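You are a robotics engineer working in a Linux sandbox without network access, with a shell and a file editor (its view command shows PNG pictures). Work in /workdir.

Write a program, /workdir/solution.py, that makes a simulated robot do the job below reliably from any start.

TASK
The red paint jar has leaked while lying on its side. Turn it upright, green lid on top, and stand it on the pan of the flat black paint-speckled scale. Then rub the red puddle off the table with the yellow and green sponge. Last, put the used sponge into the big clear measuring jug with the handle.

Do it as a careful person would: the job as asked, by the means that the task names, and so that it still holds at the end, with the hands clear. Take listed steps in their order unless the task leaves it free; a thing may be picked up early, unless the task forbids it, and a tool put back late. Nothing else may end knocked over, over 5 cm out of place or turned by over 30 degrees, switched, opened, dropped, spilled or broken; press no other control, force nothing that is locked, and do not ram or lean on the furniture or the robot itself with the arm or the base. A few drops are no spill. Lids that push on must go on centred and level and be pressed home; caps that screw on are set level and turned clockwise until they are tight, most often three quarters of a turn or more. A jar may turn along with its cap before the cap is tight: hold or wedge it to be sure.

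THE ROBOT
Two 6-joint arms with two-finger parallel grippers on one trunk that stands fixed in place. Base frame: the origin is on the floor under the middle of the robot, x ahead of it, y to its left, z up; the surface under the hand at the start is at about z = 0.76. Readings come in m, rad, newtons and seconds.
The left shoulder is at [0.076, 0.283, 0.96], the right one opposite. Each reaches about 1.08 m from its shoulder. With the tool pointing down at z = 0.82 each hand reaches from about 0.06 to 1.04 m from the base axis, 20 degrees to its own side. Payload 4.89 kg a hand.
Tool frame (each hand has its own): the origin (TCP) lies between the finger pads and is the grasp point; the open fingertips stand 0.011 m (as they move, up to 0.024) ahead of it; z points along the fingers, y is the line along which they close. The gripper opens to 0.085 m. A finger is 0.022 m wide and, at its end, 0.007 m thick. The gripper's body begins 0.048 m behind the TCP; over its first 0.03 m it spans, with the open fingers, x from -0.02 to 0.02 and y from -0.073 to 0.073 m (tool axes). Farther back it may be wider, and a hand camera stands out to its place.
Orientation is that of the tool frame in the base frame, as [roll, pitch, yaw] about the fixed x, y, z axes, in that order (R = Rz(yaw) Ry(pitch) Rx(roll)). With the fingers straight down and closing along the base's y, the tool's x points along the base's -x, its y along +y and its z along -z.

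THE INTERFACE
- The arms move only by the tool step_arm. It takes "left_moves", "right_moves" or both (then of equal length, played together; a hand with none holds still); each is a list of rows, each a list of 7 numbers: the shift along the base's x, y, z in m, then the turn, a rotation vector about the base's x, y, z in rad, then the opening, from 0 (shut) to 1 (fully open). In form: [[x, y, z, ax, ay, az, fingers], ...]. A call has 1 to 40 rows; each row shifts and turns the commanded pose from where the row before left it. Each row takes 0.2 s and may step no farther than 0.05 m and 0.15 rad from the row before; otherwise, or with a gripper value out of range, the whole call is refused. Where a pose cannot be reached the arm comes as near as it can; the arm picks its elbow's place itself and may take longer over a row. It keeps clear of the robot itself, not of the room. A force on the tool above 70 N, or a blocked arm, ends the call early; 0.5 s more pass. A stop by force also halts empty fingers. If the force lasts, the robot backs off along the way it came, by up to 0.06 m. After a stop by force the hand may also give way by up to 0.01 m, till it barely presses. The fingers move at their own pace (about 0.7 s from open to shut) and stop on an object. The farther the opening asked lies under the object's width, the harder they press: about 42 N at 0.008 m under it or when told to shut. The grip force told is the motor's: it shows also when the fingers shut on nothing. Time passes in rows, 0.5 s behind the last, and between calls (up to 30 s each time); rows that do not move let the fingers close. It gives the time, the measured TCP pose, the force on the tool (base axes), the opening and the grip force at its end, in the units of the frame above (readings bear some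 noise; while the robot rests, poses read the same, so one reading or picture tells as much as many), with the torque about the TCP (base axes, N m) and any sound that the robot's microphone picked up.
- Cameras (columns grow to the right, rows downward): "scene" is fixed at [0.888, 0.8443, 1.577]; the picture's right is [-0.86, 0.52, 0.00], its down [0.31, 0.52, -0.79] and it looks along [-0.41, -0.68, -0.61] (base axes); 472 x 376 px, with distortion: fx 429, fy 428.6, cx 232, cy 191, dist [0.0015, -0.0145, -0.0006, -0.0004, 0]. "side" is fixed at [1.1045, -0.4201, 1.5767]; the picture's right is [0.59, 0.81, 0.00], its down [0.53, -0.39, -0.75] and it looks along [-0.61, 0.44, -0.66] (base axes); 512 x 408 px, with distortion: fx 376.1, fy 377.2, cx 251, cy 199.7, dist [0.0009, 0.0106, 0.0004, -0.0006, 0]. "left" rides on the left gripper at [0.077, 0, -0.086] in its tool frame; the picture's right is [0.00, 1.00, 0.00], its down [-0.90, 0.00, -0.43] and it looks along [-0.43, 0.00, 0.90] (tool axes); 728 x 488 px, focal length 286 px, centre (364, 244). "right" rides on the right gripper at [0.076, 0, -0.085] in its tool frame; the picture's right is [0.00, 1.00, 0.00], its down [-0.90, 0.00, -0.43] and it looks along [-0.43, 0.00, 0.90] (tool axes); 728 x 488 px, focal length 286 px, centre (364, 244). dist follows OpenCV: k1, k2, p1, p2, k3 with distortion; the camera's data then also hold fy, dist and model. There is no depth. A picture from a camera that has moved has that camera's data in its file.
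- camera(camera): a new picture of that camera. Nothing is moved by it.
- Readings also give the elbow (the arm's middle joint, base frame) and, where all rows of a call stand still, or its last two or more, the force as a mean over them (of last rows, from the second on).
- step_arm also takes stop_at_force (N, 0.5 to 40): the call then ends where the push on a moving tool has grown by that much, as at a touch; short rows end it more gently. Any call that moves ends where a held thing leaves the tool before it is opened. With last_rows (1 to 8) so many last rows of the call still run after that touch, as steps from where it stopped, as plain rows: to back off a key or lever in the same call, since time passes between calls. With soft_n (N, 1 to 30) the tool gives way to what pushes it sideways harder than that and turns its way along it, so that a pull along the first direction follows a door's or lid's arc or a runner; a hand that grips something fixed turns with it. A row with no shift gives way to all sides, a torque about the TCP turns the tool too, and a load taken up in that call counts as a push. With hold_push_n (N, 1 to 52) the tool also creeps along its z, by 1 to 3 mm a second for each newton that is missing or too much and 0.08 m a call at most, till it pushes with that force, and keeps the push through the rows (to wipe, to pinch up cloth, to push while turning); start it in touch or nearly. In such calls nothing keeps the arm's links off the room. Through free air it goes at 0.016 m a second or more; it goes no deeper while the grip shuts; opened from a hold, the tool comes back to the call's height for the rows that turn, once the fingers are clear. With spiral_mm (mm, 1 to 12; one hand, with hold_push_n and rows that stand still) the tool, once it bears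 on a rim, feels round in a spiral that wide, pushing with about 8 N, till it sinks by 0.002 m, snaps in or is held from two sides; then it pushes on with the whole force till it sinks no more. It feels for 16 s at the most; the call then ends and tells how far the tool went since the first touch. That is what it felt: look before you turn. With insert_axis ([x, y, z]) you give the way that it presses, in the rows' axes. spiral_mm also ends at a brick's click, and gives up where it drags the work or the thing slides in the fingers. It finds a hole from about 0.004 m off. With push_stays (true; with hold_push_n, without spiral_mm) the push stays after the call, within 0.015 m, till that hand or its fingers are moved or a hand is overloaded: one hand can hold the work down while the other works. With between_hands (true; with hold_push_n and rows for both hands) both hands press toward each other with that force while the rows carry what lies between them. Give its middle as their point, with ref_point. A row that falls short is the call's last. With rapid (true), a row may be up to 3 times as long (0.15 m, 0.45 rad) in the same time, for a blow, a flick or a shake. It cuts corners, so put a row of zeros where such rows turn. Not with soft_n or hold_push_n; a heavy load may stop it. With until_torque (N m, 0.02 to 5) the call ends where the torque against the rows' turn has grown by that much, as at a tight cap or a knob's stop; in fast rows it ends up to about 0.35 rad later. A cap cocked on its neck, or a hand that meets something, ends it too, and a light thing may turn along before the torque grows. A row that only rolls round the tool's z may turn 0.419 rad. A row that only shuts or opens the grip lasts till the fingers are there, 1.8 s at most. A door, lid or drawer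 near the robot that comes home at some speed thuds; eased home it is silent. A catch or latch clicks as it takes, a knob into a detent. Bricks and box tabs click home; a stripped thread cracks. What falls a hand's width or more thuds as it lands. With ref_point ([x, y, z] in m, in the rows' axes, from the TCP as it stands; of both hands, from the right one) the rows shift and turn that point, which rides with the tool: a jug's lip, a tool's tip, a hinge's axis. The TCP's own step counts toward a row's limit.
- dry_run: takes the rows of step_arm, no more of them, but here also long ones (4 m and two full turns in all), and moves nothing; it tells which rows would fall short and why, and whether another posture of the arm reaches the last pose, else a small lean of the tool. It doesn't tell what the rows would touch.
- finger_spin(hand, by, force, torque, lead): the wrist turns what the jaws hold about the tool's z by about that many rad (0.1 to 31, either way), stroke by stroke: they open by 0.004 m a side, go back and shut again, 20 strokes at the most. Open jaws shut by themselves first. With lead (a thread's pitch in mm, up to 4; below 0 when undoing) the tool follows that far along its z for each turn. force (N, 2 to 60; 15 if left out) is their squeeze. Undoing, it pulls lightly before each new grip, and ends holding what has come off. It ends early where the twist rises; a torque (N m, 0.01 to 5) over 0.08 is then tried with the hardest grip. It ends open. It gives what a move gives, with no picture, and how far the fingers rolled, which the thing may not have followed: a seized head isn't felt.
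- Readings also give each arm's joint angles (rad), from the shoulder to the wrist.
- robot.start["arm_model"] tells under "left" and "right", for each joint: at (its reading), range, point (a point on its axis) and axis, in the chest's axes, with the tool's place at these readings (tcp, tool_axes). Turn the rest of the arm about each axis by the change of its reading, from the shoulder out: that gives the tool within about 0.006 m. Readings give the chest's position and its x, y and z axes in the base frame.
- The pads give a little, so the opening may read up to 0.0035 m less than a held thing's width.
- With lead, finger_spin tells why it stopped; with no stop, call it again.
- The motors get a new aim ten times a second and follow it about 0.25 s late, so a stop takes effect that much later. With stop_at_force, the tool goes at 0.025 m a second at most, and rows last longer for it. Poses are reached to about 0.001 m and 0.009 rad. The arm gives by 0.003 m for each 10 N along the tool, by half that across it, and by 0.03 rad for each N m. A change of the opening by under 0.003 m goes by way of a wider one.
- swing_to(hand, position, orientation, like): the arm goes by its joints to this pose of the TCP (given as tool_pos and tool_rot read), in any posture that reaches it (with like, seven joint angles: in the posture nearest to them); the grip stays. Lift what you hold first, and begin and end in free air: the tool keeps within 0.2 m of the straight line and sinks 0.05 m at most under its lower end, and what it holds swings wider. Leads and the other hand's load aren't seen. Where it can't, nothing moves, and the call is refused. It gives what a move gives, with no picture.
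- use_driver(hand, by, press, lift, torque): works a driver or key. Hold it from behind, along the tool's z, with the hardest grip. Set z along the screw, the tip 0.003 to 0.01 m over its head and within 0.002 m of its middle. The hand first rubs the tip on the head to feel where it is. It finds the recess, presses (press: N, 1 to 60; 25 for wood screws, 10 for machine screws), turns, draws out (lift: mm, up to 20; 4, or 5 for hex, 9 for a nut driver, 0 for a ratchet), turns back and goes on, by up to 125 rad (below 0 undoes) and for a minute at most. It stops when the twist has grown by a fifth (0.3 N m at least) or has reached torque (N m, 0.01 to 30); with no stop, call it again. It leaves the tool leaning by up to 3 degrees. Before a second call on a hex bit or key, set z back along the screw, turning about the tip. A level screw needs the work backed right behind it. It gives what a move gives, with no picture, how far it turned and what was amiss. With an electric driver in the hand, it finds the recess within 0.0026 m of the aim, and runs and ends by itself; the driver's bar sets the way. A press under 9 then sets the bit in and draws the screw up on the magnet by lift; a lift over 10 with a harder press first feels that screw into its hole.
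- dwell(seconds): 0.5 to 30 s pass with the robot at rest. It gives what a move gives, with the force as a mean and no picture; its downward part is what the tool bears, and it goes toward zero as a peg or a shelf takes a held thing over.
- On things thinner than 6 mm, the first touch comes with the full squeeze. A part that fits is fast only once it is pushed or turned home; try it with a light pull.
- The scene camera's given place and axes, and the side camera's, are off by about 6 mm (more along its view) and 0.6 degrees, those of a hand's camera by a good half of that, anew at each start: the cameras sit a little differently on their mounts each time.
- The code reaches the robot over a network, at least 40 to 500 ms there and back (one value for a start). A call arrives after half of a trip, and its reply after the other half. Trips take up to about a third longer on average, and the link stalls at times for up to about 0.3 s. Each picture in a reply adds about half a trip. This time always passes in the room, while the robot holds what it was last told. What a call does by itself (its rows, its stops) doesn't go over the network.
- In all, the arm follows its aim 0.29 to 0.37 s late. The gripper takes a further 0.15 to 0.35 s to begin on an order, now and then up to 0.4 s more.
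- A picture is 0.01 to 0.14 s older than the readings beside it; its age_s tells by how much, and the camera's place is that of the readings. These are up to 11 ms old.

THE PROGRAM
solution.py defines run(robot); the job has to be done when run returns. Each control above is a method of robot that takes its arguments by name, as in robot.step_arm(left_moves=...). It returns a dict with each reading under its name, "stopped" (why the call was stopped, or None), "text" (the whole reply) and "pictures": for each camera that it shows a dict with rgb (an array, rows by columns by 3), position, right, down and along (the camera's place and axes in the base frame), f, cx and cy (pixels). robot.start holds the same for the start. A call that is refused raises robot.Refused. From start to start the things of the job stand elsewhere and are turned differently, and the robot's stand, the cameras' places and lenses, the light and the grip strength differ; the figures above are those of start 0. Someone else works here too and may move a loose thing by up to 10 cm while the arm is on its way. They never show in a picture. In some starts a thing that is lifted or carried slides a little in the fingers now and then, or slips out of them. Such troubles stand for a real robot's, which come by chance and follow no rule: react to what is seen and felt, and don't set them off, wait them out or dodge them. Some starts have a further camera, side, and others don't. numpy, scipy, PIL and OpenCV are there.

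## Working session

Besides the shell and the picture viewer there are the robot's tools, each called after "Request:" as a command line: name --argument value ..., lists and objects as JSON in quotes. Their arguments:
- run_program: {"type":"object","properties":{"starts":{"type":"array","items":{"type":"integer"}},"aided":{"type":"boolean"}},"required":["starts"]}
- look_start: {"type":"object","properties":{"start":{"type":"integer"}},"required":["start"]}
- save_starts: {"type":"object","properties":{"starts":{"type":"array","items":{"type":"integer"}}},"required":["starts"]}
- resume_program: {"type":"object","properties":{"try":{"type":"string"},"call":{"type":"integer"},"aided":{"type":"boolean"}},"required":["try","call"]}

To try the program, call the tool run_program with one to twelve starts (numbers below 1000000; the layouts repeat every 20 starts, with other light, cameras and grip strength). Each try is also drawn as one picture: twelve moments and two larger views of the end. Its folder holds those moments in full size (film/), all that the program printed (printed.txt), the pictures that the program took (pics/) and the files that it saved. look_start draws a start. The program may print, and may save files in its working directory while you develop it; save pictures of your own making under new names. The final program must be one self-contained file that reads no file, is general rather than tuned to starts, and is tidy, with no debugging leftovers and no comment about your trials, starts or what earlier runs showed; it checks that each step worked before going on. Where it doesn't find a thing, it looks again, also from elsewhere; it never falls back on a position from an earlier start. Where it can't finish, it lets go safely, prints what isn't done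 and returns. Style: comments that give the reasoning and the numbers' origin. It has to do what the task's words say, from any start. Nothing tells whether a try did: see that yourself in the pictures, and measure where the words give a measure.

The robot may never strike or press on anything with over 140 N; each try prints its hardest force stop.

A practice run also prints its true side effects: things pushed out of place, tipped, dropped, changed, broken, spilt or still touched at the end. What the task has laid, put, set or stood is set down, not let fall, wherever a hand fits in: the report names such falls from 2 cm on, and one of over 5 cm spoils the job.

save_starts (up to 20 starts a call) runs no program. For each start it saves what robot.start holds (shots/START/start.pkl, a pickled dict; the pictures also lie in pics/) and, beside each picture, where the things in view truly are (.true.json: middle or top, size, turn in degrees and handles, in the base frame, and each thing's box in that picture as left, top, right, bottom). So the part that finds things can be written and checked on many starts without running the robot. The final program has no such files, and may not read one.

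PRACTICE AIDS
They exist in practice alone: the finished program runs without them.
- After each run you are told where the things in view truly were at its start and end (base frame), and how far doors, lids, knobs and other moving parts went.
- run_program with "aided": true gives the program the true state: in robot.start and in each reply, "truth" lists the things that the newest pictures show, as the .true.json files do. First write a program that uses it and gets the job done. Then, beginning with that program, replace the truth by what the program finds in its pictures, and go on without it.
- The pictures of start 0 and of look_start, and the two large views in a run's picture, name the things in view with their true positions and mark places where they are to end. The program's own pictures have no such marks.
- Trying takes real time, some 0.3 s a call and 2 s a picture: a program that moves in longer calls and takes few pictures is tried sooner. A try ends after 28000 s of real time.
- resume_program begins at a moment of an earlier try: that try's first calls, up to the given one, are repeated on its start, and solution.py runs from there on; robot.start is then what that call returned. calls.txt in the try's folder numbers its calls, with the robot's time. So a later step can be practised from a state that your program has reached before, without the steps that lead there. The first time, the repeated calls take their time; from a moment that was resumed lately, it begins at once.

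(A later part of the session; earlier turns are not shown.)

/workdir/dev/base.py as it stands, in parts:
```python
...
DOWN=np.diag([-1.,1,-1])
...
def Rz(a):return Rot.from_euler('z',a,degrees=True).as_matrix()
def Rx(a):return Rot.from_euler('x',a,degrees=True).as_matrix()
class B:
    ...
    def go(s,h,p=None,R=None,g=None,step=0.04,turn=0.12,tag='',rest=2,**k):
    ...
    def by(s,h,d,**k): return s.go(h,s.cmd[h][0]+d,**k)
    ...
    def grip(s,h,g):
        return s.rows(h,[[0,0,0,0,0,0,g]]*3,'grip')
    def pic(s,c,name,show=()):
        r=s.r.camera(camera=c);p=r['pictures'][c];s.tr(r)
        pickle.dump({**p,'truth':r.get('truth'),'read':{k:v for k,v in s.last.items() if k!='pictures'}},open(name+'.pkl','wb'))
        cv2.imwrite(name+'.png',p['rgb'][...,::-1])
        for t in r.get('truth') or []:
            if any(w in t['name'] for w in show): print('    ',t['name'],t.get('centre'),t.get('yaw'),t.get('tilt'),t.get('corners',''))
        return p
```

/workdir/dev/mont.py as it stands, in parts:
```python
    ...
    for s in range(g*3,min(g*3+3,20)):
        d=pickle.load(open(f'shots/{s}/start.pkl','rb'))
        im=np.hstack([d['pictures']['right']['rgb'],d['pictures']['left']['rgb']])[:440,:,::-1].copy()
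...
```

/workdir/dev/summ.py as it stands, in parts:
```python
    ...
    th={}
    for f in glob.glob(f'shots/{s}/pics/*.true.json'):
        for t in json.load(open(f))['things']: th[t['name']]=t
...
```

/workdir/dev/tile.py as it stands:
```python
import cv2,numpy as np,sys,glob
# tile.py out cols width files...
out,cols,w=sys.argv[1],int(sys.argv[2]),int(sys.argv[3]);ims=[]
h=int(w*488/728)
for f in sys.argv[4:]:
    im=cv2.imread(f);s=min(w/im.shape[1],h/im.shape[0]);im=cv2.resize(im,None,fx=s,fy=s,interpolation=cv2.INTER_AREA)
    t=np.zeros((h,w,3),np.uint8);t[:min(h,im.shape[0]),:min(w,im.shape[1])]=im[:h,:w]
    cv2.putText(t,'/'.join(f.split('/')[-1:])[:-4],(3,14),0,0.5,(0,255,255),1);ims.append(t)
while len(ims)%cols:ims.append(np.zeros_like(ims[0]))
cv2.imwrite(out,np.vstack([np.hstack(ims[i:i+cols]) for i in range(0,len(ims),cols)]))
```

Request:
run_program --starts '[0]' --aided true

```text
start 0: the program ran to its end; ended at 60 s after 36 calls; force stops 0; side effects: sponge is still touched; picture: runs/004_start0/film.png
truly, at the start (base frame, m): red paint jar middle [0.813, -0.088, 0.796], turned 90.0 degrees; paint scale pan top [0.568, 0.1, 0.778], turned -90.0 degrees; sponge middle [0.522, -0.084, 0.776]; measuring jug middle [0.524, 0.498, 0.832], turned -166.0 degrees; narrow flat brush middle [0.696, 0.548, 0.865], turned -40.0 degrees; wide flat brush middle [0.705, 0.598, 0.865], turned -160.0 degrees; detail brush middle [0.744, 0.565, 0.865], turned 80.0 degrees
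truly, at the end (base frame, m): red paint jar middle [0.813, -0.088, 0.796], turned 90.0 degrees; paint scale pan top [0.568, 0.1, 0.778], turned -90.0 degrees; sponge middle [0.552, -0.035, 0.902]; measuring jug middle [0.524, 0.498, 0.832], turned -166.0 degrees; paint scale tare button middle [0.464, 0.045, 0.779], slid to -0.0 (shut 0.0, open 0.002); paint scale middle [0.55, 0.1, 0.769], turned -90.0 degrees; paint jar lid middle [0.757, -0.089, 0.796], turned 90.0 degrees; paint jar lid middle [0.759, -0.011, 0.796], turned 90.0 degrees; paint jar lid middle [0.76, 0.065, 0.796], turned 90.0 degrees; blue paint jar middle [0.814, -0.011, 0.796], turned 90.0 degrees; yellow paint jar middle [0.815, 0.065, 0.796], turned 90.0 degrees; lemon paint tube middle [0.8, 0.162, 0.773], turned -91.0 degrees; lemon tube lid middle [0.878, 0.16, 0.783], turned to -0.0 degrees (shut 0.0, open 150.0); ochre paint tube middle [0.815, 0.233, 0.773], turned -92.0 degrees; magenta paint tube middle [0.802, 0.315, 0.777], turned -92.0 degrees
truly, parts that move: paint scale tare button slides from 0 (shut) to 2 (open) mm: -0 at the start, -0 to -0 on the way, -0 at the end; lemon tube lid turns from 0 (shut) to 150 (open) degrees: -0 at the start, -0 to -0 on the way, -0 at the end; clamp lamp key slides from 0 (shut) to 2 (open) mm: -0 at the start, -0 to -0 on the way, -0 at the end
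  sponge [0.552, -0.271, 0.886] None None [[0.509, -0.239, 0.874], [0.509, -0.302, 0.873], [0.594, -0.303, 0.874], [0.595, -0.24, 0.874]]
 t 37.4 r [ 0.6499 -0.2707  0.9485] err [-1.7 -0.8 -1.5] [ 0.1  0.1 -0.2] F [-0.5, 0.4, 0.0] T [0.0, 0.01, 0.0] w 0.042 7.1  {'left_mean force': [0.07, 0.07, -0.24], 'right_mean force': [0.2, 0.18, 0.72]}
     sponge [0.643, -0.271, 0.929] None None [[0.599, -0.239, 0.932], [0.598, -0.302, 0.931], [0.688, -0.301, 0.926], [0.689, -0.242, 0.926]]
 t 40.4 r [ 0.5493 -0.2673  0.8041] err [-2.3  2.6 -0.9] [ 0.2  0.2 -0.2] F [-0.4, 0.4, -0.6] T [-0.02, 0.01, -0.01] w 0.042 6.6  {'left_mean force': [0.12, 0.1, 0.29], 'right_mean force': [-0.07, -0.03, -0.62]}
 t 42.3 r [ 0.5508 -0.2676  0.7957] err [0. 0. 0.] [0. 0. 0.] F [-0.3, 0.7, 1.3] T [0.0, 0.0, -0.01] w 0.042 7.2 stopped in row 7 (right hand): the force on the tool changed by as much as was asked; the commanded pose now lies on the row's line, as far along as the tool got 
 t 49.3 r [ 0.5517 -0.2688  0.7876] err [ 0.9 -1.2 -8.1] [-0.2 -0.3  0. ] F [0.1, -4.4, 8.6] T [-0.16, 0.01, -0.01] w 0.0423 9.0  
     sponge [0.552, -0.271, 0.776] None None [[0.51, -0.239, 0.788], [0.508, -0.301, 0.764], [0.595, -0.302, 0.764], [0.596, -0.24, 0.788]]
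 t 51.2 r [ 0.5495 -0.2693  0.9065] err [-2.2 -0.5 -1.1] [ 0.5  0.2 -0. ] F [-0.3, -0.3, -0.5] T [-0.01, 0.0, 0.02] w 0.042 6.4  {'left_mean force': [-0.02, 0.14, 0.06], 'right_mean force': [-0.22, 0.03, 0.61]}
 t 52.9 r [ 0.6481 -0.2699  0.9469] err [-3.5  0.  -3.1] [ 0.4  0.1 -0.2] F [0.0, -0.3, 0.5] T [-0.01, 0.01, -0.01] w 0.042 6.9  {'left_mean force': [0.03, -0.08, 0.04], 'right_mean force': [-0.31, -0.18, 0.33]}
     sponge [0.641, -0.27, 0.927] None None [[0.597, -0.238, 0.931], [0.596, -0.301, 0.93], [0.687, -0.3, 0.925], [0.688, -0.241, 0.925]]
 t 57.3 r [ 0.5522 -0.0499  0.9165] err [ 2.2  0.1 -3.5] [0.1 0.3 0.3] F [0.1, 0.7, 0.0] T [0.06, 0.02, 0.01] w 0.042 6.8  {'left_mean force': [-0.04, -0.11, 0.13], 'right_mean force': [-0.03, 0.58, -0.26]}
 t 59.7 l [0.5516 0.1022 1.0698] err [ 1.6  2.2 -0.2] [-0.  -0.1  0.2] F [-0.3, -0.3, -0.4] T [-0.01, 0.03, -0.01] w 0.085 0.0  {'left_mean force': [-0.07, -0.8, 0.34], 'right_mean force': [0.02, 0.14, -0.24]}
     sponge [0.552, -0.035, 0.902] None None [[0.521, 0.004, 0.924], [0.523, -0.076, 0.881], [0.582, -0.075, 0.88], [0.584, 0.005, 0.923]]
     sponge [0.552, -0.035, 0.902] None None [[0.521, 0.004, 0.924], [0.523, -0.076, 0.881], [0.582, -0.075, 0.88], [0.584, 0.005, 0.923]]
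```

```bash
cd /workdir/runs/004_start0; sed -e "s/'left_mean force': \[[^]]*\], //" -e "s/right_mean force/m/" printed.txt | cut -c1-200; python3 ../../dev/tile.py ../../dev/v.png 4 364 a?.png b?.png
```

```text
83.58915997976754 [ 0.5516 -0.2699  0.76  ]
 t 3.7 r [ 0.5222 -0.0858  0.8809] err [ 0.2 -1.8  0.9] [-0.  -0.2  0. ] F [0.1, 0.0, -0.5] T [-0.03, -0.01, -0.01] w 0.0853 0.1  {'m': [0.5, -0.2, -0.43]}
     sponge [0.522, -0.084, 0.776] None None [[0.487, -0.125, 0.789], [0.547, -0.132, 0.763], [0.557, -0.043, 0.763], [0.497, -0.036, 0.763]]
 t 6.1 r [ 0.5216 -0.0837  0.7902] err [-0.4  0.3  0.2] [ 0.1 -0.2  0. ] F [-0.6, -0.7, 0.0] T [-0.03, 0.04, -0.01] w 0.0853 0.1  {'m': [0.46, 0.25, 0.14]}
grip t 7.8 r [ 0.5217 -0.0838  0.791 ] err [-0.3  0.2  1. ] [ 0.1 -0.2  0. ] F [-0.1, 0.0, 3.0] T [0.03, -0.01, 0.0] w 0.0571 3.6  {'m': [0.08, -0.08, 1.79]}
grip t 10.6 r [ 0.5218 -0.0837  0.7908] err [-0.2  0.3  0.8] [ 0.1 -0.2  0. ] F [0.1, 0.1, 3.0] T [0.02, 0.01, 0.02] w 0.0517 6.4 stopped in row 3 (right hand): the held thing left the tool; the comma
grip t 12.2 r [ 0.522  -0.0836  0.7913] err [0.  0.4 1.3] [ 0.1 -0.3  0. ] F [-0.6, -0.2, 5.2] T [0.02, -0.01, 0.0] w 0.0467 6.9  {'m': [-0.2, -0.1, 3.86]}
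grip t 13.9 r [ 0.5222 -0.0834  0.7916] err [0.2 0.6 1.6] [ 0.1 -0.3  0. ] F [0.1, -0.6, 5.0] T [-0.04, 0.02, 0.02] w 0.0419 8.8  {'m': [-0.43, -0.19, 5.23]}
     sponge [0.522, -0.084, 0.776] None None [[0.487, -0.124, 0.764], [0.548, -0.131, 0.763], [0.557, -0.044, 0.763], [0.497, -0.037, 0.763]]
 t 16.9 r [ 0.5222 -0.085   0.8292] err [ 0.2 -1.  -0.8] [ 0.1 -0.4  0. ] F [-0.1, 0.4, 0.3] T [-0.01, -0.03, 0.01] w 0.0465 5.5  {'m': [0.13, -0.03, -0.1]}
     sponge [0.522, -0.085, 0.809] None None [[0.486, -0.124, 0.796], [0.549, -0.132, 0.796], [0.558, -0.046, 0.797], [0.496, -0.038, 0.796]]
 t 20.7 r [ 0.5512 -0.2695  0.8057] err [-0.4  0.4  0.7] [-0.1 -0.1  0.1] F [0.4, -0.1, 0.6] T [0.01, 0.02, 0.0] w 0.0419 6.6  {'m': [-0.13, -0.11, -0.01]}
     sponge [0.551, -0.27, 0.785] None None [[0.509, -0.238, 0.773], [0.508, -0.301, 0.772], [0.594, -0.301, 0.772], [0.595, -0.238, 0.772]]
 t 23.0 r [ 0.5524 -0.269   0.7957] err [0. 0. 0.] [0. 0. 0.] F [-0.3, -0.3, 2.3] T [-0.01, 0.01, 0.02] w 0.0419 7.1 stopped in row 8 (right hand): the force on the tool changed by as much as was aske
 t 24.4 r [ 0.5524 -0.269   0.7957] err [0. 0. 0.] [0. 0. 0.] F [-0.2, -1.9, 2.3] T [0.01, 0.02, 0.02] w 0.0419 7.4  {'m': [-0.08, -0.48, 1.56]}
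 t 25.7 r [ 0.5522 -0.2696  0.7953] err [-0.2 -0.6  0.6] [0. 0. 0.] F [0.2, 0.8, 2.0] T [0.01, -0.01, -0.02] w 0.0419 7.7  {'m': [0.18, 0.04, 2.26]}
 t 27.2 r [ 0.5522 -0.2696  0.795 ] err [-0.2 -0.6  1.3] [0. 0. 0.] F [0.2, -0.5, 2.4] T [-0.01, -0.03, 0.01] w 0.042 7.6  {'m': [0.14, 0.22, 2.69]}
 t 28.4 r [ 0.5521 -0.2697  0.7938] err [-0.3 -0.7  1.1] [0. 0. 0.] F [-0.2, -0.3, 3.9] T [0.02, 0.03, -0.01] w 0.042 8.3  {'m': [0.28, 0.08, 3.45]}
 t 29.7 r [ 0.5524 -0.2696  0.7924] err [ 0.  -0.6  0.7] [0. 0. 0.] F [-0.3, 0.8, 4.7] T [-0.03, 0.02, -0.02] w 0.042 8.2  {'m': [0.16, -0.17, 4.8]}
     sponge [0.552, -0.27, 0.776] None None [[0.509, -0.239, 0.764], [0.509, -0.3, 0.763], [0.596, -0.301, 0.764], [0.596, -0.239, 0.763]]
 t 33.7 r [ 0.553  -0.2713  0.7888] err [ 0.6 -2.3 -2.9] [-0.5 -0.1 -0.1] F [0.9, -3.6, 6.9] T [-0.15, 0.02, -0.02] w 0.042 8.3  
chest axes: [[1.0, 0.0, 0.0001], [0.0, 1.0, 0.0], [-0.0001, 0.0, 1.0]]
     sponge [0.553, -0.273, 0.776] None None [[0.51, -0.242, 0.788], [0.509, -0.304, 0.764], [0.597, -0.304, 0.764], [0.597, -0.242, 0.788]]
 t 35.5 r [ 0.5514 -0.2708  0.9074] err [-1.6  0.5 -1.4] [0.5 0.1 0. ] F [0.1, -0.2, 0.2] T [0.01, 0.04, 0.0] w 0.042 6.4  {'m': [-0.37, -0.19, 0.17]}
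     sponge [0.552, -0.271, 0.886] None None [[0.509, -0.239, 0.874], [0.509, -0.302, 0.873], [0.594, -0.303, 0.874], [0.595, -0.24, 0.874]]
 t 37.4 r [ 0.6499 -0.2707  0.9485] err [-1.7 -0.8 -1.5] [ 0.1  0.1 -0.2] F [-0.5, 0.4, 0.0] T [0.0, 0.01, 0.0] w 0.042 7.1  {'m': [0.2, 0.18, 0.72]}
     sponge [0.643, -0.271, 0.929] None None [[0.599, -0.239, 0.932], [0.598, -0.302, 0.931], [0.688, -0.301, 0.926], [0.689, -0.242, 0.926]]
 t 40.4 r [ 0.5493 -0.2673  0.8041] err [-2.3  2.6 -0.9] [ 0.2  0.2 -0.2] F [-0.4, 0.4, -0.6] T [-0.02, 0.01, -0.01] w 0.042 6.6  {'m': [-0.07, -0.03, -0.62]}
 t 42.3 r [ 0.5508 -0.2676  0.7957] err [0. 0. 0.] [0. 0. 0.] F [-0.3, 0.7, 1.3] T [0.0, 0.0, -0.01] w 0.042 7.2 stopped in row 7 (right hand): the force on the tool changed by as much as was asked; t
 t 49.3 r [ 0.5517 -0.2688  0.7876] err [ 0.9 -1.2 -8.1] [-0.2 -0.3  0. ] F [0.1, -4.4, 8.6] T [-0.16, 0.01, -0.01] w 0.0423 9.0  
     sponge [0.552, -0.271, 0.776] None None [[0.51, -0.239, 0.788], [0.508, -0.301, 0.764], [0.595, -0.302, 0.764], [0.596, -0.24, 0.788]]
 t 51.2 r [ 0.5495 -0.2693  0.9065] err [-2.2 -0.5 -1.1] [ 0.5  0.2 -0. ] F [-0.3, -0.3, -0.5] T [-0.01, 0.0, 0.02] w 0.042 6.4  {'m': [-0.22, 0.03, 0.61]}
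 t 52.9 r [ 0.6481 -0.2699  0.9469] err [-3.5  0.  -3.1] [ 0.4  0.1 -0.2] F [0.0, -0.3, 0.5] T [-0.01, 0.01, -0.01] w 0.042 6.9  {'m': [-0.31, -0.18, 0.33]}
     sponge [0.641, -0.27, 0.927] None None [[0.597, -0.238, 0.931], [0.596, -0.301, 0.93], [0.687, -0.3, 0.925], [0.688, -0.241, 0.925]]
 t 57.3 r [ 0.5522 -0.0499  0.9165] err [ 2.2  0.1 -3.5] [0.1 0.3 0.3] F [0.1, 0.7, 0.0] T [0.06, 0.02, 0.01] w 0.042 6.8  {'m': [-0.03, 0.58, -0.26]}
 t 59.7 l [0.5516 0.1022 1.0698] err [ 1.6  2.2 -0.2] [-0.  -0.1  0.2] F [-0.3, -0.3, -0.4] T [-0.01, 0.03, -0.01] w 0.085 0.0  {'m': [0.02, 0.14, -0.24]}
     sponge [0.552, -0.035, 0.902] None None [[0.521, 0.004, 0.924], [0.523, -0.076, 0.881], [0.582, -0.075, 0.88], [0.584, 0.005, 0.923]]
     sponge [0.552, -0.035, 0.902] None None [[0.521, 0.004, 0.924], [0.523, -0.076, 0.881], [0.582, -0.075, 0.88], [0.584, 0.005, 0.923]]
```

View /workdir/dev/v.png

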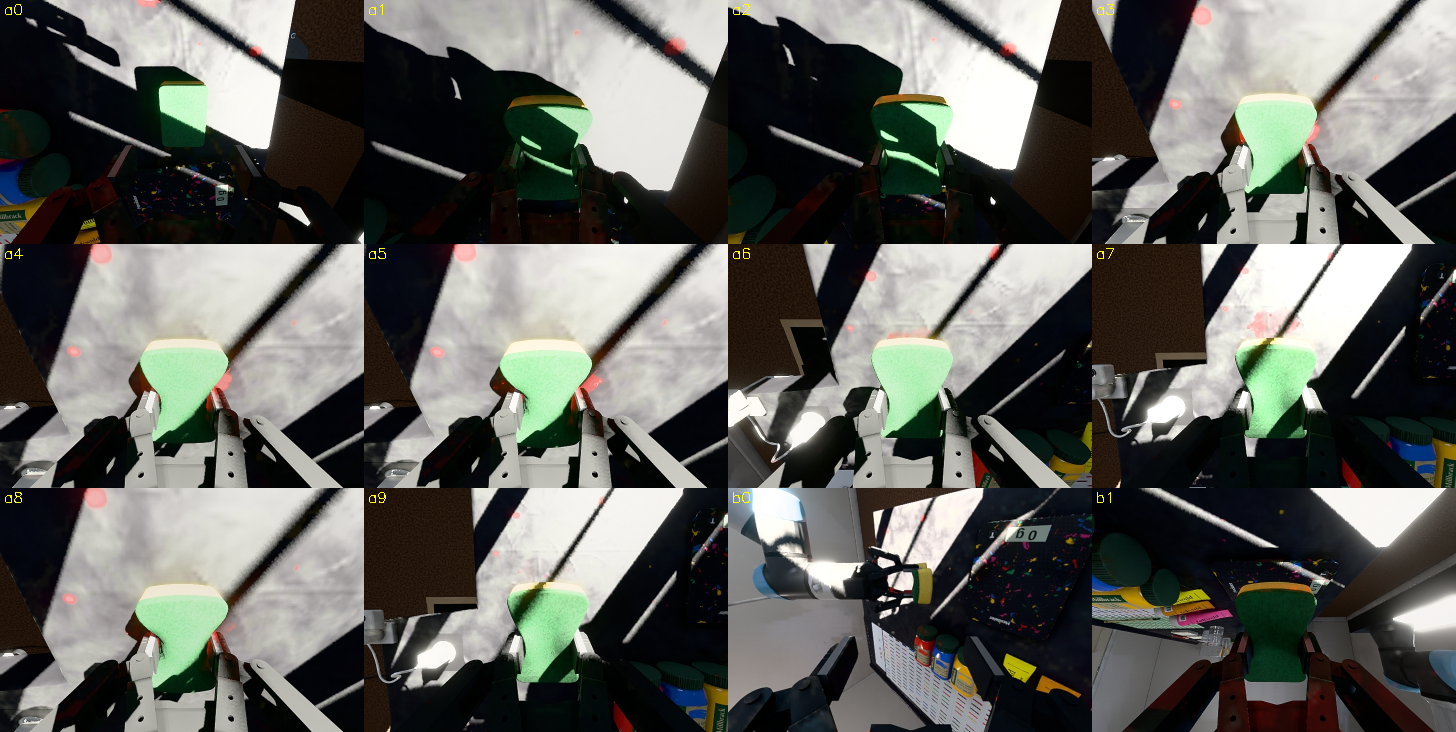

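```bash
cd /workdir/runs/004_start0; python3 -c "
import cv2,numpy as np
def c(n,x0,y0,x1,y1,s): 
    im=cv2.imread(n+'.png')[y0:y1,x0:x1]; return cv2.resize(im,None,fx=s,fy=s,interpolation=cv2.INTER_CUBIC)
cv2.imwrite('../../dev/v.png',np.hstack([c('a7',280,80,440,240,3),c('a9',280,80,440,240,3),c('b0',290,110,450,270,3)]))"
```

```text
(no output)
```

View /workdir/dev/v.png

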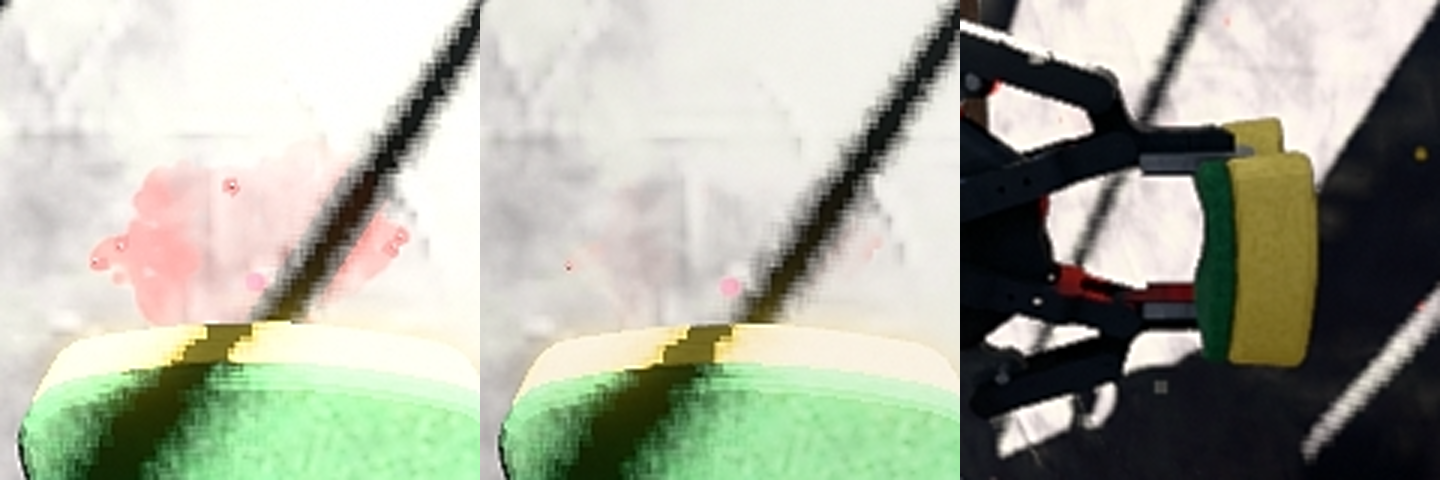

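View /workdir/runs/004_start0/film.png

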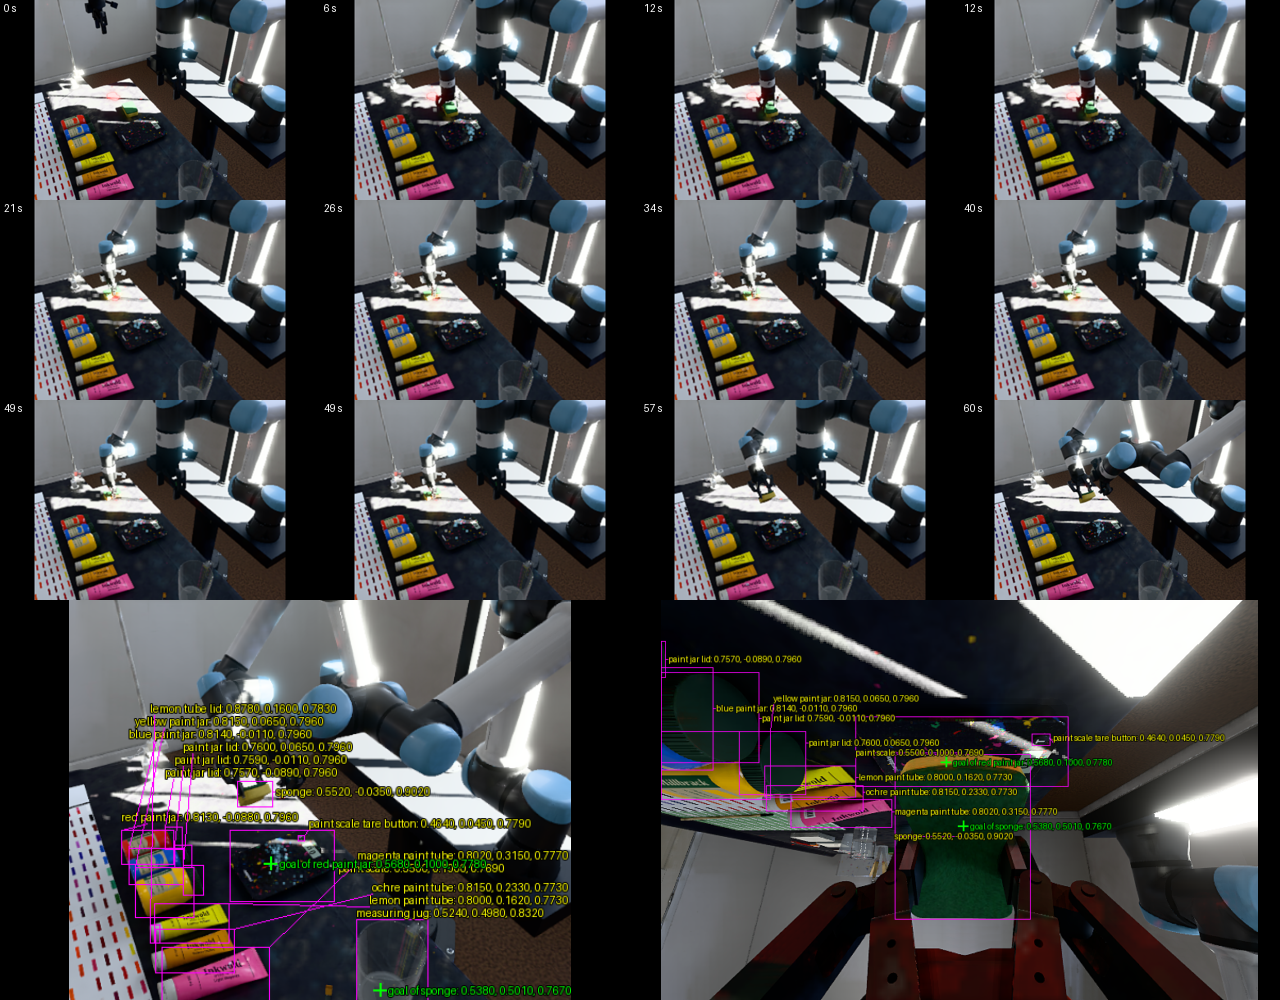

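```bash
cd /workdir; cat dev/base.py > solution.py; cat >> solution.py <<'E'
def run(robot):
    b=B(robot);h='right';J=('sponge','jug');L='left'
    b.g[h]=0.48
    RR=Rx(45)@Rz(90)@DOWN;RL=Rx(-45)@DOWN
    b.go(h,[0.52,-0.17,0.86],RR)
    c=b.cmd[h][0]+0.020*RR[:,2]
    end=c-0.045*RL[:,2]
    b.go(L,end-0.10*RL[:,2],RL,g=0.68);b.pic(L,'a0',J);b.pic(h,'a1')
    r=b.go(L,end-0.003*RL[:,2],RL,step=0.01);b.pic(L,'a2',J);b.pic(h,'a3');print([l for l in r['text'].split('\n') if ':' not in l[:25]])
    b.grip(L,0.15);b.pic(L,'a4',J)
    b.grip(h,0.9);b.pic(L,'a5',J)
    b.by(h,-0.08*RR[:,2],step=0.015);b.pic(h,'a6',J)
    b.go(h,[0.5,-0.3,1.0],DOWN)
    b.go(L,[0.52,0.0,1.03],DOWN);b.pic(L,'a7',J)
    jug=np.array([0.538,0.501])
    b.go(L,[*jug,1.03],DOWN);b.pic(L,'a8',J)
    b.go(L,[*jug,0.90],DOWN,step=0.015);b.pic(L,'a9',J)
    b.go(L,[*jug,0.84],DOWN,step=0.002,stop_at_force=2);b.go(L);b.pic(L,'b0',J)
    b.grip(L,0.3);b.pic(L,'b1',J)
    b.grip(L,0.42);b.pic(L,'b2',J)
    b.go(L,[*jug,1.0],DOWN,step=0.01);b.pic(L,'b3',J)
E
cat > dev/pr.sh <<'E'
#!/bin/bash
# print a run's log compactly
sed -e "s/'left_mean force'/L/" -e "s/'right_mean force'/R/" -e "s/ None None//" $1/printed.txt | cut -c1-${2:-220}
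E
chmod +x dev/pr.sh
```

```text
(no output)
```

Request:
resume_program --try "004_start0" --call 36 --aided true

```text
start 0: the program ran to its end; ended at 107 s after 29 calls; force stops 0; side effects: jug was pushed out of place; jug is still touched; sponge is still touched; picture: runs/005_start0/film.png
truly, at the start (base frame, m): red paint jar middle [0.813, -0.088, 0.796], turned 90.0 degrees; paint scale pan top [0.568, 0.1, 0.778], turned -90.0 degrees; sponge middle [0.522, -0.084, 0.776]; measuring jug middle [0.524, 0.498, 0.832], turned -166.0 degrees; narrow flat brush middle [0.696, 0.548, 0.865], turned -40.0 degrees; wide flat brush middle [0.705, 0.598, 0.865], turned -160.0 degrees; detail brush middle [0.744, 0.565, 0.865], turned 80.0 degrees
truly, at the end (base frame, m): red paint jar middle [0.813, -0.088, 0.796], turned 90.0 degrees; paint scale pan top [0.568, 0.1, 0.778], turned -90.0 degrees; sponge middle [0.539, 0.501, 0.952]; measuring jug middle [0.522, 0.499, 0.973], turned -167.0 degrees; narrow flat brush middle [0.696, 0.548, 0.865], turned -40.0 degrees; wide flat brush middle [0.705, 0.598, 0.865], turned -160.0 degrees; detail brush middle [0.744, 0.565, 0.865], turned 80.0 degrees; brush pot middle [0.715, 0.57, 0.807], turned 90.0 degrees; lamp adapter middle [0.724, -0.492, 0.782], turned 90.0 degrees; brush water pot middle [0.85, 0.565, 0.807], turned 90.0 degrees; paint jar lid middle [0.757, -0.089, 0.796], turned 90.0 degrees; magenta paint tube middle [0.802, 0.315, 0.777], turned -92.0 degrees; clamp lamp key middle [0.642, -0.617, 0.794], slid to -0.0 (shut 0.0, open 0.002); paint scale tare button middle [0.464, 0.045, 0.779], slid to -0.0 (shut 0.0, open 0.002); white paint tube middle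 [0.675, 0.875, 0.842], turned -70.0 degrees; paint jar lid middle [0.759, -0.011, 0.796], turned 90.0 degrees
truly, parts that move: paint scale tare button slides from 0 (shut) to 2 (open) mm: -0 at the start, -0 to -0 on the way, -0 at the end; lemon tube lid turns from 0 (shut) to 150 (open) degrees: -0 at the start, -0 to -0 on the way, -0 at the end; clamp lamp key slides from 0 (shut) to 2 (open) mm: -0 at the start, -0 to -0 on the way, -0 at the end
orce': [0.59, 0.43, -0.3], 'right_mean force': [0.19, -0.24, -0.02]}
     sponge [0.539, 0.498, 0.983] None None [[0.507, 0.512, 0.975], [0.508, 0.482, 0.977], [0.571, 0.483, 0.976], [0.57, 0.513, 0.949]]
     measuring jug [0.524, 0.498, 0.832] -166.0 0 
 t 87.6 l [0.5376 0.4978 0.9027] err [-0.4 -3.2  2.7] [-0.2  0.2  0.2] F [0.6, -0.3, 0.7] T [0.0, -0.03, 0.02] w 0.0156 11.3  {'left_mean force': [0.14, 0.27, -0.47], 'right_mean force': [0.09, 0.08, -0.2]}
     sponge [0.54, 0.498, 0.856] None None [[0.508, 0.512, 0.849], [0.509, 0.482, 0.85], [0.572, 0.483, 0.849], [0.572, 0.513, 0.822]]
     measuring jug [0.524, 0.498, 0.832] -166.0 0 
 t 93.5 l [0.5375 0.4975 0.857 ] err [0. 0. 0.] [0. 0. 0.] F [-0.1, 0.9, 0.6] T [-0.02, -0.02, 0.02] w 0.0156 11.4 stopped in row 25 (left hand): the force on the tool changed by as much as was asked; the commanded pose now lies on the row's line, as far along as the tool got 
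 t 94.7 l [0.5375 0.4975 0.8571] err [0.  0.  0.1] [0. 0. 0.] F [0.1, -0.1, 0.9] T [-0.01, 0.04, 0.01] w 0.0156 11.6  {'left_mean force': [-0.2, -0.11, 0.26], 'right_mean force': [0.23, 0.08, -0.2]}
     sponge [0.54, 0.497, 0.811] None None [[0.508, 0.512, 0.817], [0.508, 0.481, 0.778], [0.571, 0.482, 0.777], [0.571, 0.513, 0.819]]
     measuring jug [0.523, 0.496, 0.832] -166.0 0 
grip t 96.5 l [0.5375 0.4976 0.8572] err [0.  0.1 0.2] [-0.1 -0.   0. ] F [-0.3, 0.1, 0.8] T [-0.06, -0.02, 0.0] w 0.0246 0.0  {'left_mean force': [0.0, 0.35, 0.32], 'right_mean force': [0.09, -0.17, 0.03]}
     sponge [0.54, 0.497, 0.812] None None [[0.508, 0.512, 0.844], [0.508, 0.481, 0.779], [0.571, 0.482, 0.778], [0.571, 0.513, 0.846]]
     measuring jug [0.523, 0.495, 0.833] -167.0 0 
grip t 102.8 l [0.5375 0.4976 0.857 ] err [0.  0.1 0. ] [-0.1 -0.   0. ] F [1.4, 0.3, -1.2] T [-0.04, 0.01, 0.03] w 0.0261 0.1  {'left_mean force': [0.04, 0.15, -0.79], 'right_mean force': [0.09, 0.08, 0.02]}
     sponge [0.54, 0.497, 0.812] None None [[0.508, 0.512, 0.844], [0.508, 0.481, 0.779], [0.571, 0.482, 0.778], [0.571, 0.512, 0.846]]
     measuring jug [0.523, 0.495, 0.833] -167.0 0 
 t 107.0 l [0.5363 0.501  0.9979] err [-1.7  0.  -2.1] [ 0.2 -0.1 -0.3] F [0.4, 0.0, -0.9] T [0.04, -0.02, 0.02] w 0.0261 0.1  {'left_mean force': [-0.18, -0.06, -1.66], 'right_mean force': [-0.03, 0.1, 0.28]}
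     sponge [0.539, 0.501, 0.952] None None [[0.507, 0.515, 0.985], [0.507, 0.485, 0.919], [0.571, 0.485, 0.918], [0.57, 0.516, 0.946]]
     measuring jug [0.522, 0.499, 0.973] -167.0 1
```

```bash
cd /workdir; dev/pr.sh runs/005_start0 200 | grep -v jug | head -24; cd runs/005_start0; python3 ../../dev/tile.py ../../dev/v.png 4 364 a[0-9].png b[03].png
```

```text
 t 61.9 r [ 0.5201 -0.1675  0.8585] err [ 0.1  2.5 -1.5] [-0.4  0.   0.1] F [1.0, -0.3, -1.0] T [0.03, -0.01, 0.01] w 0.0422 6.9  {L: [-0.09, 0.2, -0.24], R: [-0.04, -0.34, -0.27]}
 t 64.0 l [ 0.5183 -0.0573  0.9462] err [-1.7 -4.  -2.2] [-0.   0.  -0.2] F [-0.2, 0.0, 0.5] T [0.03, 0.0, 0.0] w 0.0583 0.1  {L: [0.32, -0.83, 0.07], R: [-0.07, 0.08, -0.06]}
     sponge [0.52, -0.152, 0.844] [[0.489, -0.113, 0.865], [0.491, -0.193, 0.822], [0.55, -0.193, 0.822], [0.552, -0.113, 0.864]]
 t 67.3 l [ 0.518  -0.1239  0.8778] err [-2. -2. -2.] [-0.   0.  -0.2] F [-0.3, 0.1, -0.6] T [-0.01, -0.02, 0.0] w 0.0583 0.1  {L: [0.29, -0.3, -0.06], R: [0.09, 0.15, 0.0]}
     sponge [0.52, -0.152, 0.844] [[0.489, -0.113, 0.865], [0.491, -0.193, 0.822], [0.55, -0.193, 0.822], [0.552, -0.113, 0.864]]
["left joints allow a turn about the tool's z of: [3.665, -2.443]"]
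grip t 69.7 l [ 0.5185 -0.1232  0.8781] err [-1.5 -1.3 -1.7] [ 0.1 -0.  -0.2] F [-0.1, 2.4, 1.3] T [0.04, -0.02, -0.02] w 0.0156 12.3  {L: [-0.01, 1.78, 0.25], R: [-0.03, -1.84, -0.45]}
     sponge [0.52, -0.155, 0.844] [[0.49, -0.117, 0.868], [0.491, -0.194, 0.822], [0.55, -0.194, 0.821], [0.551, -0.116, 0.867]]
grip t 71.7 r [ 0.5201 -0.168   0.8583] err [ 0.1  2.  -1.7] [-0.1 -0.3  0.1] F [0.4, -0.1, 0.7] T [0.01, 0.02, 0.0] w 0.0771 0.0  {L: [-0.12, 0.65, 0.18], R: [-0.11, -0.58, -0.17]}
     sponge [0.521, -0.156, 0.845] [[0.49, -0.117, 0.868], [0.491, -0.197, 0.822], [0.551, -0.196, 0.821], [0.55, -0.116, 0.868]]
 t 74.1 r [ 0.5211 -0.227   0.9156] err [ 1.1 -0.4 -1. ] [-0.1 -0.3  0.1] F [0.1, -0.2, 0.0] T [0.0, 0.01, 0.02] w 0.0771 0.1  {L: [0.01, -0.13, 0.11], R: [-0.28, -0.14, 0.32]}
     sponge [0.521, -0.156, 0.845] [[0.49, -0.117, 0.868], [0.491, -0.197, 0.822], [0.551, -0.196, 0.821], [0.55, -0.116, 0.868]]
 t 78.3 r [ 0.4989 -0.2996  1.0012] err [-1.1  0.4  1.2] [0.  0.5 0.2] F [0.2, 0.4, -1.0] T [-0.02, 0.06, -0.03] w 0.0771 0.1  {L: [0.09, -0.04, -0.54], R: [-0.22, -0.43, 0.35]}
 t 80.8 l [ 0.5196 -0.0032  1.0312] err [-0.4 -3.2  1.2] [-0.2  0.2  0.2] F [-0.5, 0.1, -0.5] T [0.01, 0.0, 0.0] w 0.0156 11.8  {L: [-0.07, 0.84, -0.01], R: [0.18, 0.32, -0.04]}
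     sponge [0.522, -0.003, 0.985] [[0.49, 0.011, 0.952], [0.491, -0.019, 0.979], [0.554, -0.018, 0.977], [0.553, 0.013, 0.95]]
 t 84.6 l [0.5364 0.4978 1.0294] err [-1.6 -3.2 -0.6] [-0.2  0.2  0.2] F [0.0, 0.1, 0.6] T [0.01, -0.01, -0.01] w 0.0156 12.0  {L: [0.59, 0.43, -0.3], R: [0.19, -0.24, -0.02]}
     sponge [0.539, 0.498, 0.983] [[0.507, 0.512, 0.975], [0.508, 0.482, 0.977], [0.571, 0.483, 0.976], [0.57, 0.513, 0.949]]
 t 87.6 l [0.5376 0.4978 0.9027] err [-0.4 -3.2  2.7] [-0.2  0.2  0.2] F [0.6, -0.3, 0.7] T [0.0, -0.03, 0.02] w 0.0156 11.3  {L: [0.14, 0.27, -0.47], R: [0.09, 0.08, -0.2]}
     sponge [0.54, 0.498, 0.856] [[0.508, 0.512, 0.849], [0.509, 0.482, 0.85], [0.572, 0.483, 0.849], [0.572, 0.513, 0.822]]
 t 93.5 l [0.5375 0.4975 0.857 ] err [0. 0. 0.] [0. 0. 0.] F [-0.1, 0.9, 0.6] T [-0.02, -0.02, 0.02] w 0.0156 11.4 stopped in row 25 (left hand): the force on the tool changed by as much as was asked;
 t 94.7 l [0.5375 0.4975 0.8571] err [0.  0.  0.1] [0. 0. 0.] F [0.1, -0.1, 0.9] T [-0.01, 0.04, 0.01] w 0.0156 11.6  {L: [-0.2, -0.11, 0.26], R: [0.23, 0.08, -0.2]}
     sponge [0.54, 0.497, 0.811] [[0.508, 0.512, 0.817], [0.508, 0.481, 0.778], [0.571, 0.482, 0.777], [0.571, 0.513, 0.819]]
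grip t 96.5 l [0.5375 0.4976 0.8572] err [0.  0.1 0.2] [-0.1 -0.   0. ] F [-0.3, 0.1, 0.8] T [-0.06, -0.02, 0.0] w 0.0246 0.0  {L: [0.0, 0.35, 0.32], R: [0.09, -0.17, 0.03]}
     sponge [0.54, 0.497, 0.812] [[0.508, 0.512, 0.844], [0.508, 0.481, 0.779], [0.571, 0.482, 0.778], [0.571, 0.513, 0.846]]
```

View /workdir/dev/v.png

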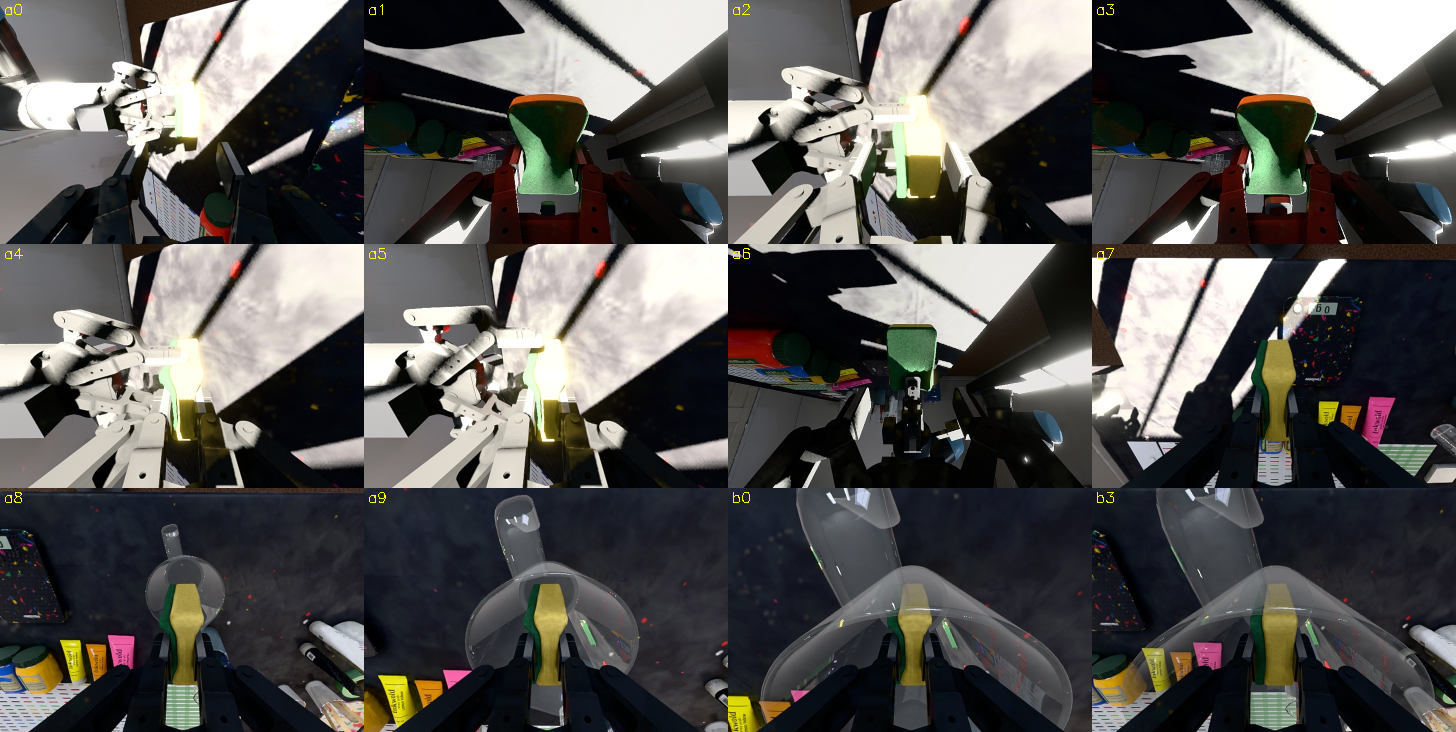

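Request:
save_starts --starts '[120,141,162,183,204,225,246,267,288,309,330,351,372,393,414,435,456,477,498,519]'

```text
shots/120: start.pkl, pics/000_scene.true.json, pics/000_right.true.json, pics/000_left.true.json, pics/000_side.true.json
shots/141: start.pkl, pics/000_scene.true.json, pics/000_right.true.json, pics/000_left.true.json, pics/000_side.true.json
shots/162: start.pkl, pics/000_scene.true.json, pics/000_right.true.json, pics/000_left.true.json, pics/000_side.true.json
shots/183: start.pkl, pics/000_scene.true.json, pics/000_right.true.json, pics/000_left.true.json, pics/000_side.true.json
shots/204: start.pkl, pics/000_scene.true.json, pics/000_right.true.json, pics/000_left.true.json, pics/000_side.true.json
shots/225: start.pkl, pics/000_scene.true.json, pics/000_right.true.json, pics/000_left.true.json, pics/000_side.true.json
shots/246: start.pkl, pics/000_scene.true.json, pics/000_right.true.json, pics/000_left.true.json, pics/000_side.true.json
shots/267: start.pkl, pics/000_scene.true.json, pics/000_right.true.json, pics/000_left.true.json, pics/000_side.true.json
shots/288: start.pkl, pics/000_scene.true.json, pics/000_right.true.json, pics/000_left.true.json, pics/000_side.true.json
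shots/309: start.pkl, pics/000_scene.true.json, pics/000_right.true.json, pics/000_left.true.json, pics/000_side.true.json
shots/330: start.pkl, pics/000_scene.true.json, pics/000_right.true.json, pics/000_left.true.json, pics/000_side.true.json
shots/351: start.pkl, pics/000_scene.true.json, pics/000_right.true.json, pics/000_left.true.json, pics/000_side.true.json
shots/372: start.pkl, pics/000_scene.true.json, pics/000_right.true.json, pics/000_left.true.json, pics/000_side.true.json
shots/393: start.pkl, pics/000_scene.true.json, pics/000_right.true.json, pics/000_left.true.json, pics/000_side.true.json
shots/414: start.pkl, pics/000_scene.true.json, pics/000_right.true.json, pics/000_left.true.json, pics/000_side.true.json
shots/435: start.pkl, pics/000_scene.true.json, pics/000_right.true.json, pics/000_left.true.json, pics/000_side.true.json
shots/456: start.pkl, pics/000_scene.true.json, pics/000_right.true.json, pics/000_left.true.json, pics/000_side.true.json
shots/477: start.pkl, pics/000_scene.true.json, pics/000_right.true.json, pics/000_left.true.json, pics/000_side.true.json
shots/498: start.pkl, pics/000_scene.true.json, pics/000_right.true.json, pics/000_left.true.json, pics/000_side.true.json
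shots/519: start.pkl, pics/000_scene.true.json, pics/000_right.true.json, pics/000_left.true.json, pics/000_side.true.json
```

```bash
cd /workdir; python3 - <<'E'
import pickle,cv2,numpy as np
ims=[]
for s in [120, 141, 162, 183, 204, 225, 246, 267, 288, 309, 330, 351, 372, 393, 414, 435, 456, 477, 498, 519]:
    d=pickle.load(open(f'shots/{s}/start.pkl','rb'))
    im=d['pictures']['right']['rgb'][:400,60:,::-1].copy()
    im=cv2.resize(im,(364,218),interpolation=cv2.INTER_AREA)
    cv2.putText(im,str(s)+('' if 'side' in d['pictures'] else ' noside'),(3,14),0,0.5,(0,255,255),1);ims.append(im)
    import json,glob
    th={}
    for f in glob.glob(f'shots/{s}/pics/*.true.json'):
        for t in json.load(open(f))['things']: th[t['name']]=t
    print(s,th['red paint jar']['centre'],th['sponge']['centre'],th['measuring jug']['centre'],d['pictures']['right']['f'],d['pictures']['right']['rgb'].shape)
cv2.imwrite('dev/v.png',np.vstack([np.hstack(ims[i:i+4]) for i in range(0,20,4)]))
E
```

```text
120 [0.813, -0.089, 0.796] [0.522, -0.084, 0.776] [0.524, 0.498, 0.832] 285.7 (488, 728, 3)
141 [0.863, -0.089, 0.796] [0.523, -0.152, 0.776] [0.615, 0.383, 0.832] 285.7 (488, 728, 3)
162 [0.863, -0.139, 0.796] [0.498, -0.169, 0.776] [0.509, 0.233, 0.832] 285.7 (488, 728, 3)
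183 [0.913, -0.089, 0.796] [0.543, -0.079, 0.776] [0.55, 0.405, 0.832] 285.7 (488, 728, 3)
204 [0.863, -0.088, 0.796] [0.499, -0.144, 0.776] [0.581, 0.372, 0.832] 285.7 (488, 728, 3)
225 [0.863, -0.088, 0.796] [0.48, -0.235, 0.776] [0.655, 0.362, 0.832] 285.7 (488, 728, 3)
246 [0.863, -0.138, 0.796] [0.61, -0.147, 0.776] [0.525, 0.422, 0.832] 285.7 (488, 728, 3)
267 [0.813, -0.139, 0.796] [0.445, -0.151, 0.776] [0.577, 0.33, 0.832] 285.7 (488, 728, 3)
288 [0.913, -0.139, 0.796] [0.501, -0.231, 0.776] [0.61, 0.321, 0.832] 285.7 (488, 728, 3)
309 [0.863, -0.088, 0.796] [0.52, -0.07, 0.776] [0.695, 0.448, 0.832] 285.7 (488, 728, 3)
330 [0.863, -0.089, 0.796] [0.641, -0.137, 0.776] [0.596, 0.375, 0.832] 285.7 (488, 728, 3)
351 [0.863, -0.139, 0.796] [0.482, -0.218, 0.776] [0.482, 0.433, 0.832] 285.7 (488, 728, 3)
372 [0.863, -0.089, 0.796] [0.615, -0.139, 0.776] [0.62, 0.342, 0.832] 285.7 (488, 728, 3)
393 [0.863, -0.039, 0.796] [0.5, -0.038, 0.776] [0.572, 0.421, 0.832] 285.7 (488, 728, 3)
414 [0.863, -0.139, 0.796] [0.609, -0.137, 0.776] [0.54, 0.324, 0.832] 285.7 (488, 728, 3)
435 [0.863, -0.089, 0.796] [0.519, -0.142, 0.776] [0.542, 0.516, 0.832] 285.7 (488, 728, 3)
456 [0.813, -0.089, 0.796] [0.524, -0.08, 0.776] [0.436, 0.406, 0.832] 285.7 (488, 728, 3)
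477 [0.813, -0.089, 0.796] [0.432, -0.327, 0.776] [0.462, 0.487, 0.832] 285.7 (488, 728, 3)
498 [0.813, -0.138, 0.796] [0.422, -0.238, 0.776] [0.512, 0.486, 0.832] 285.7 (488, 728, 3)
519 [0.863, -0.088, 0.796] [0.47, -0.22, 0.776] [0.571, 0.32, 0.832] 285.7 (488, 728, 3)
```

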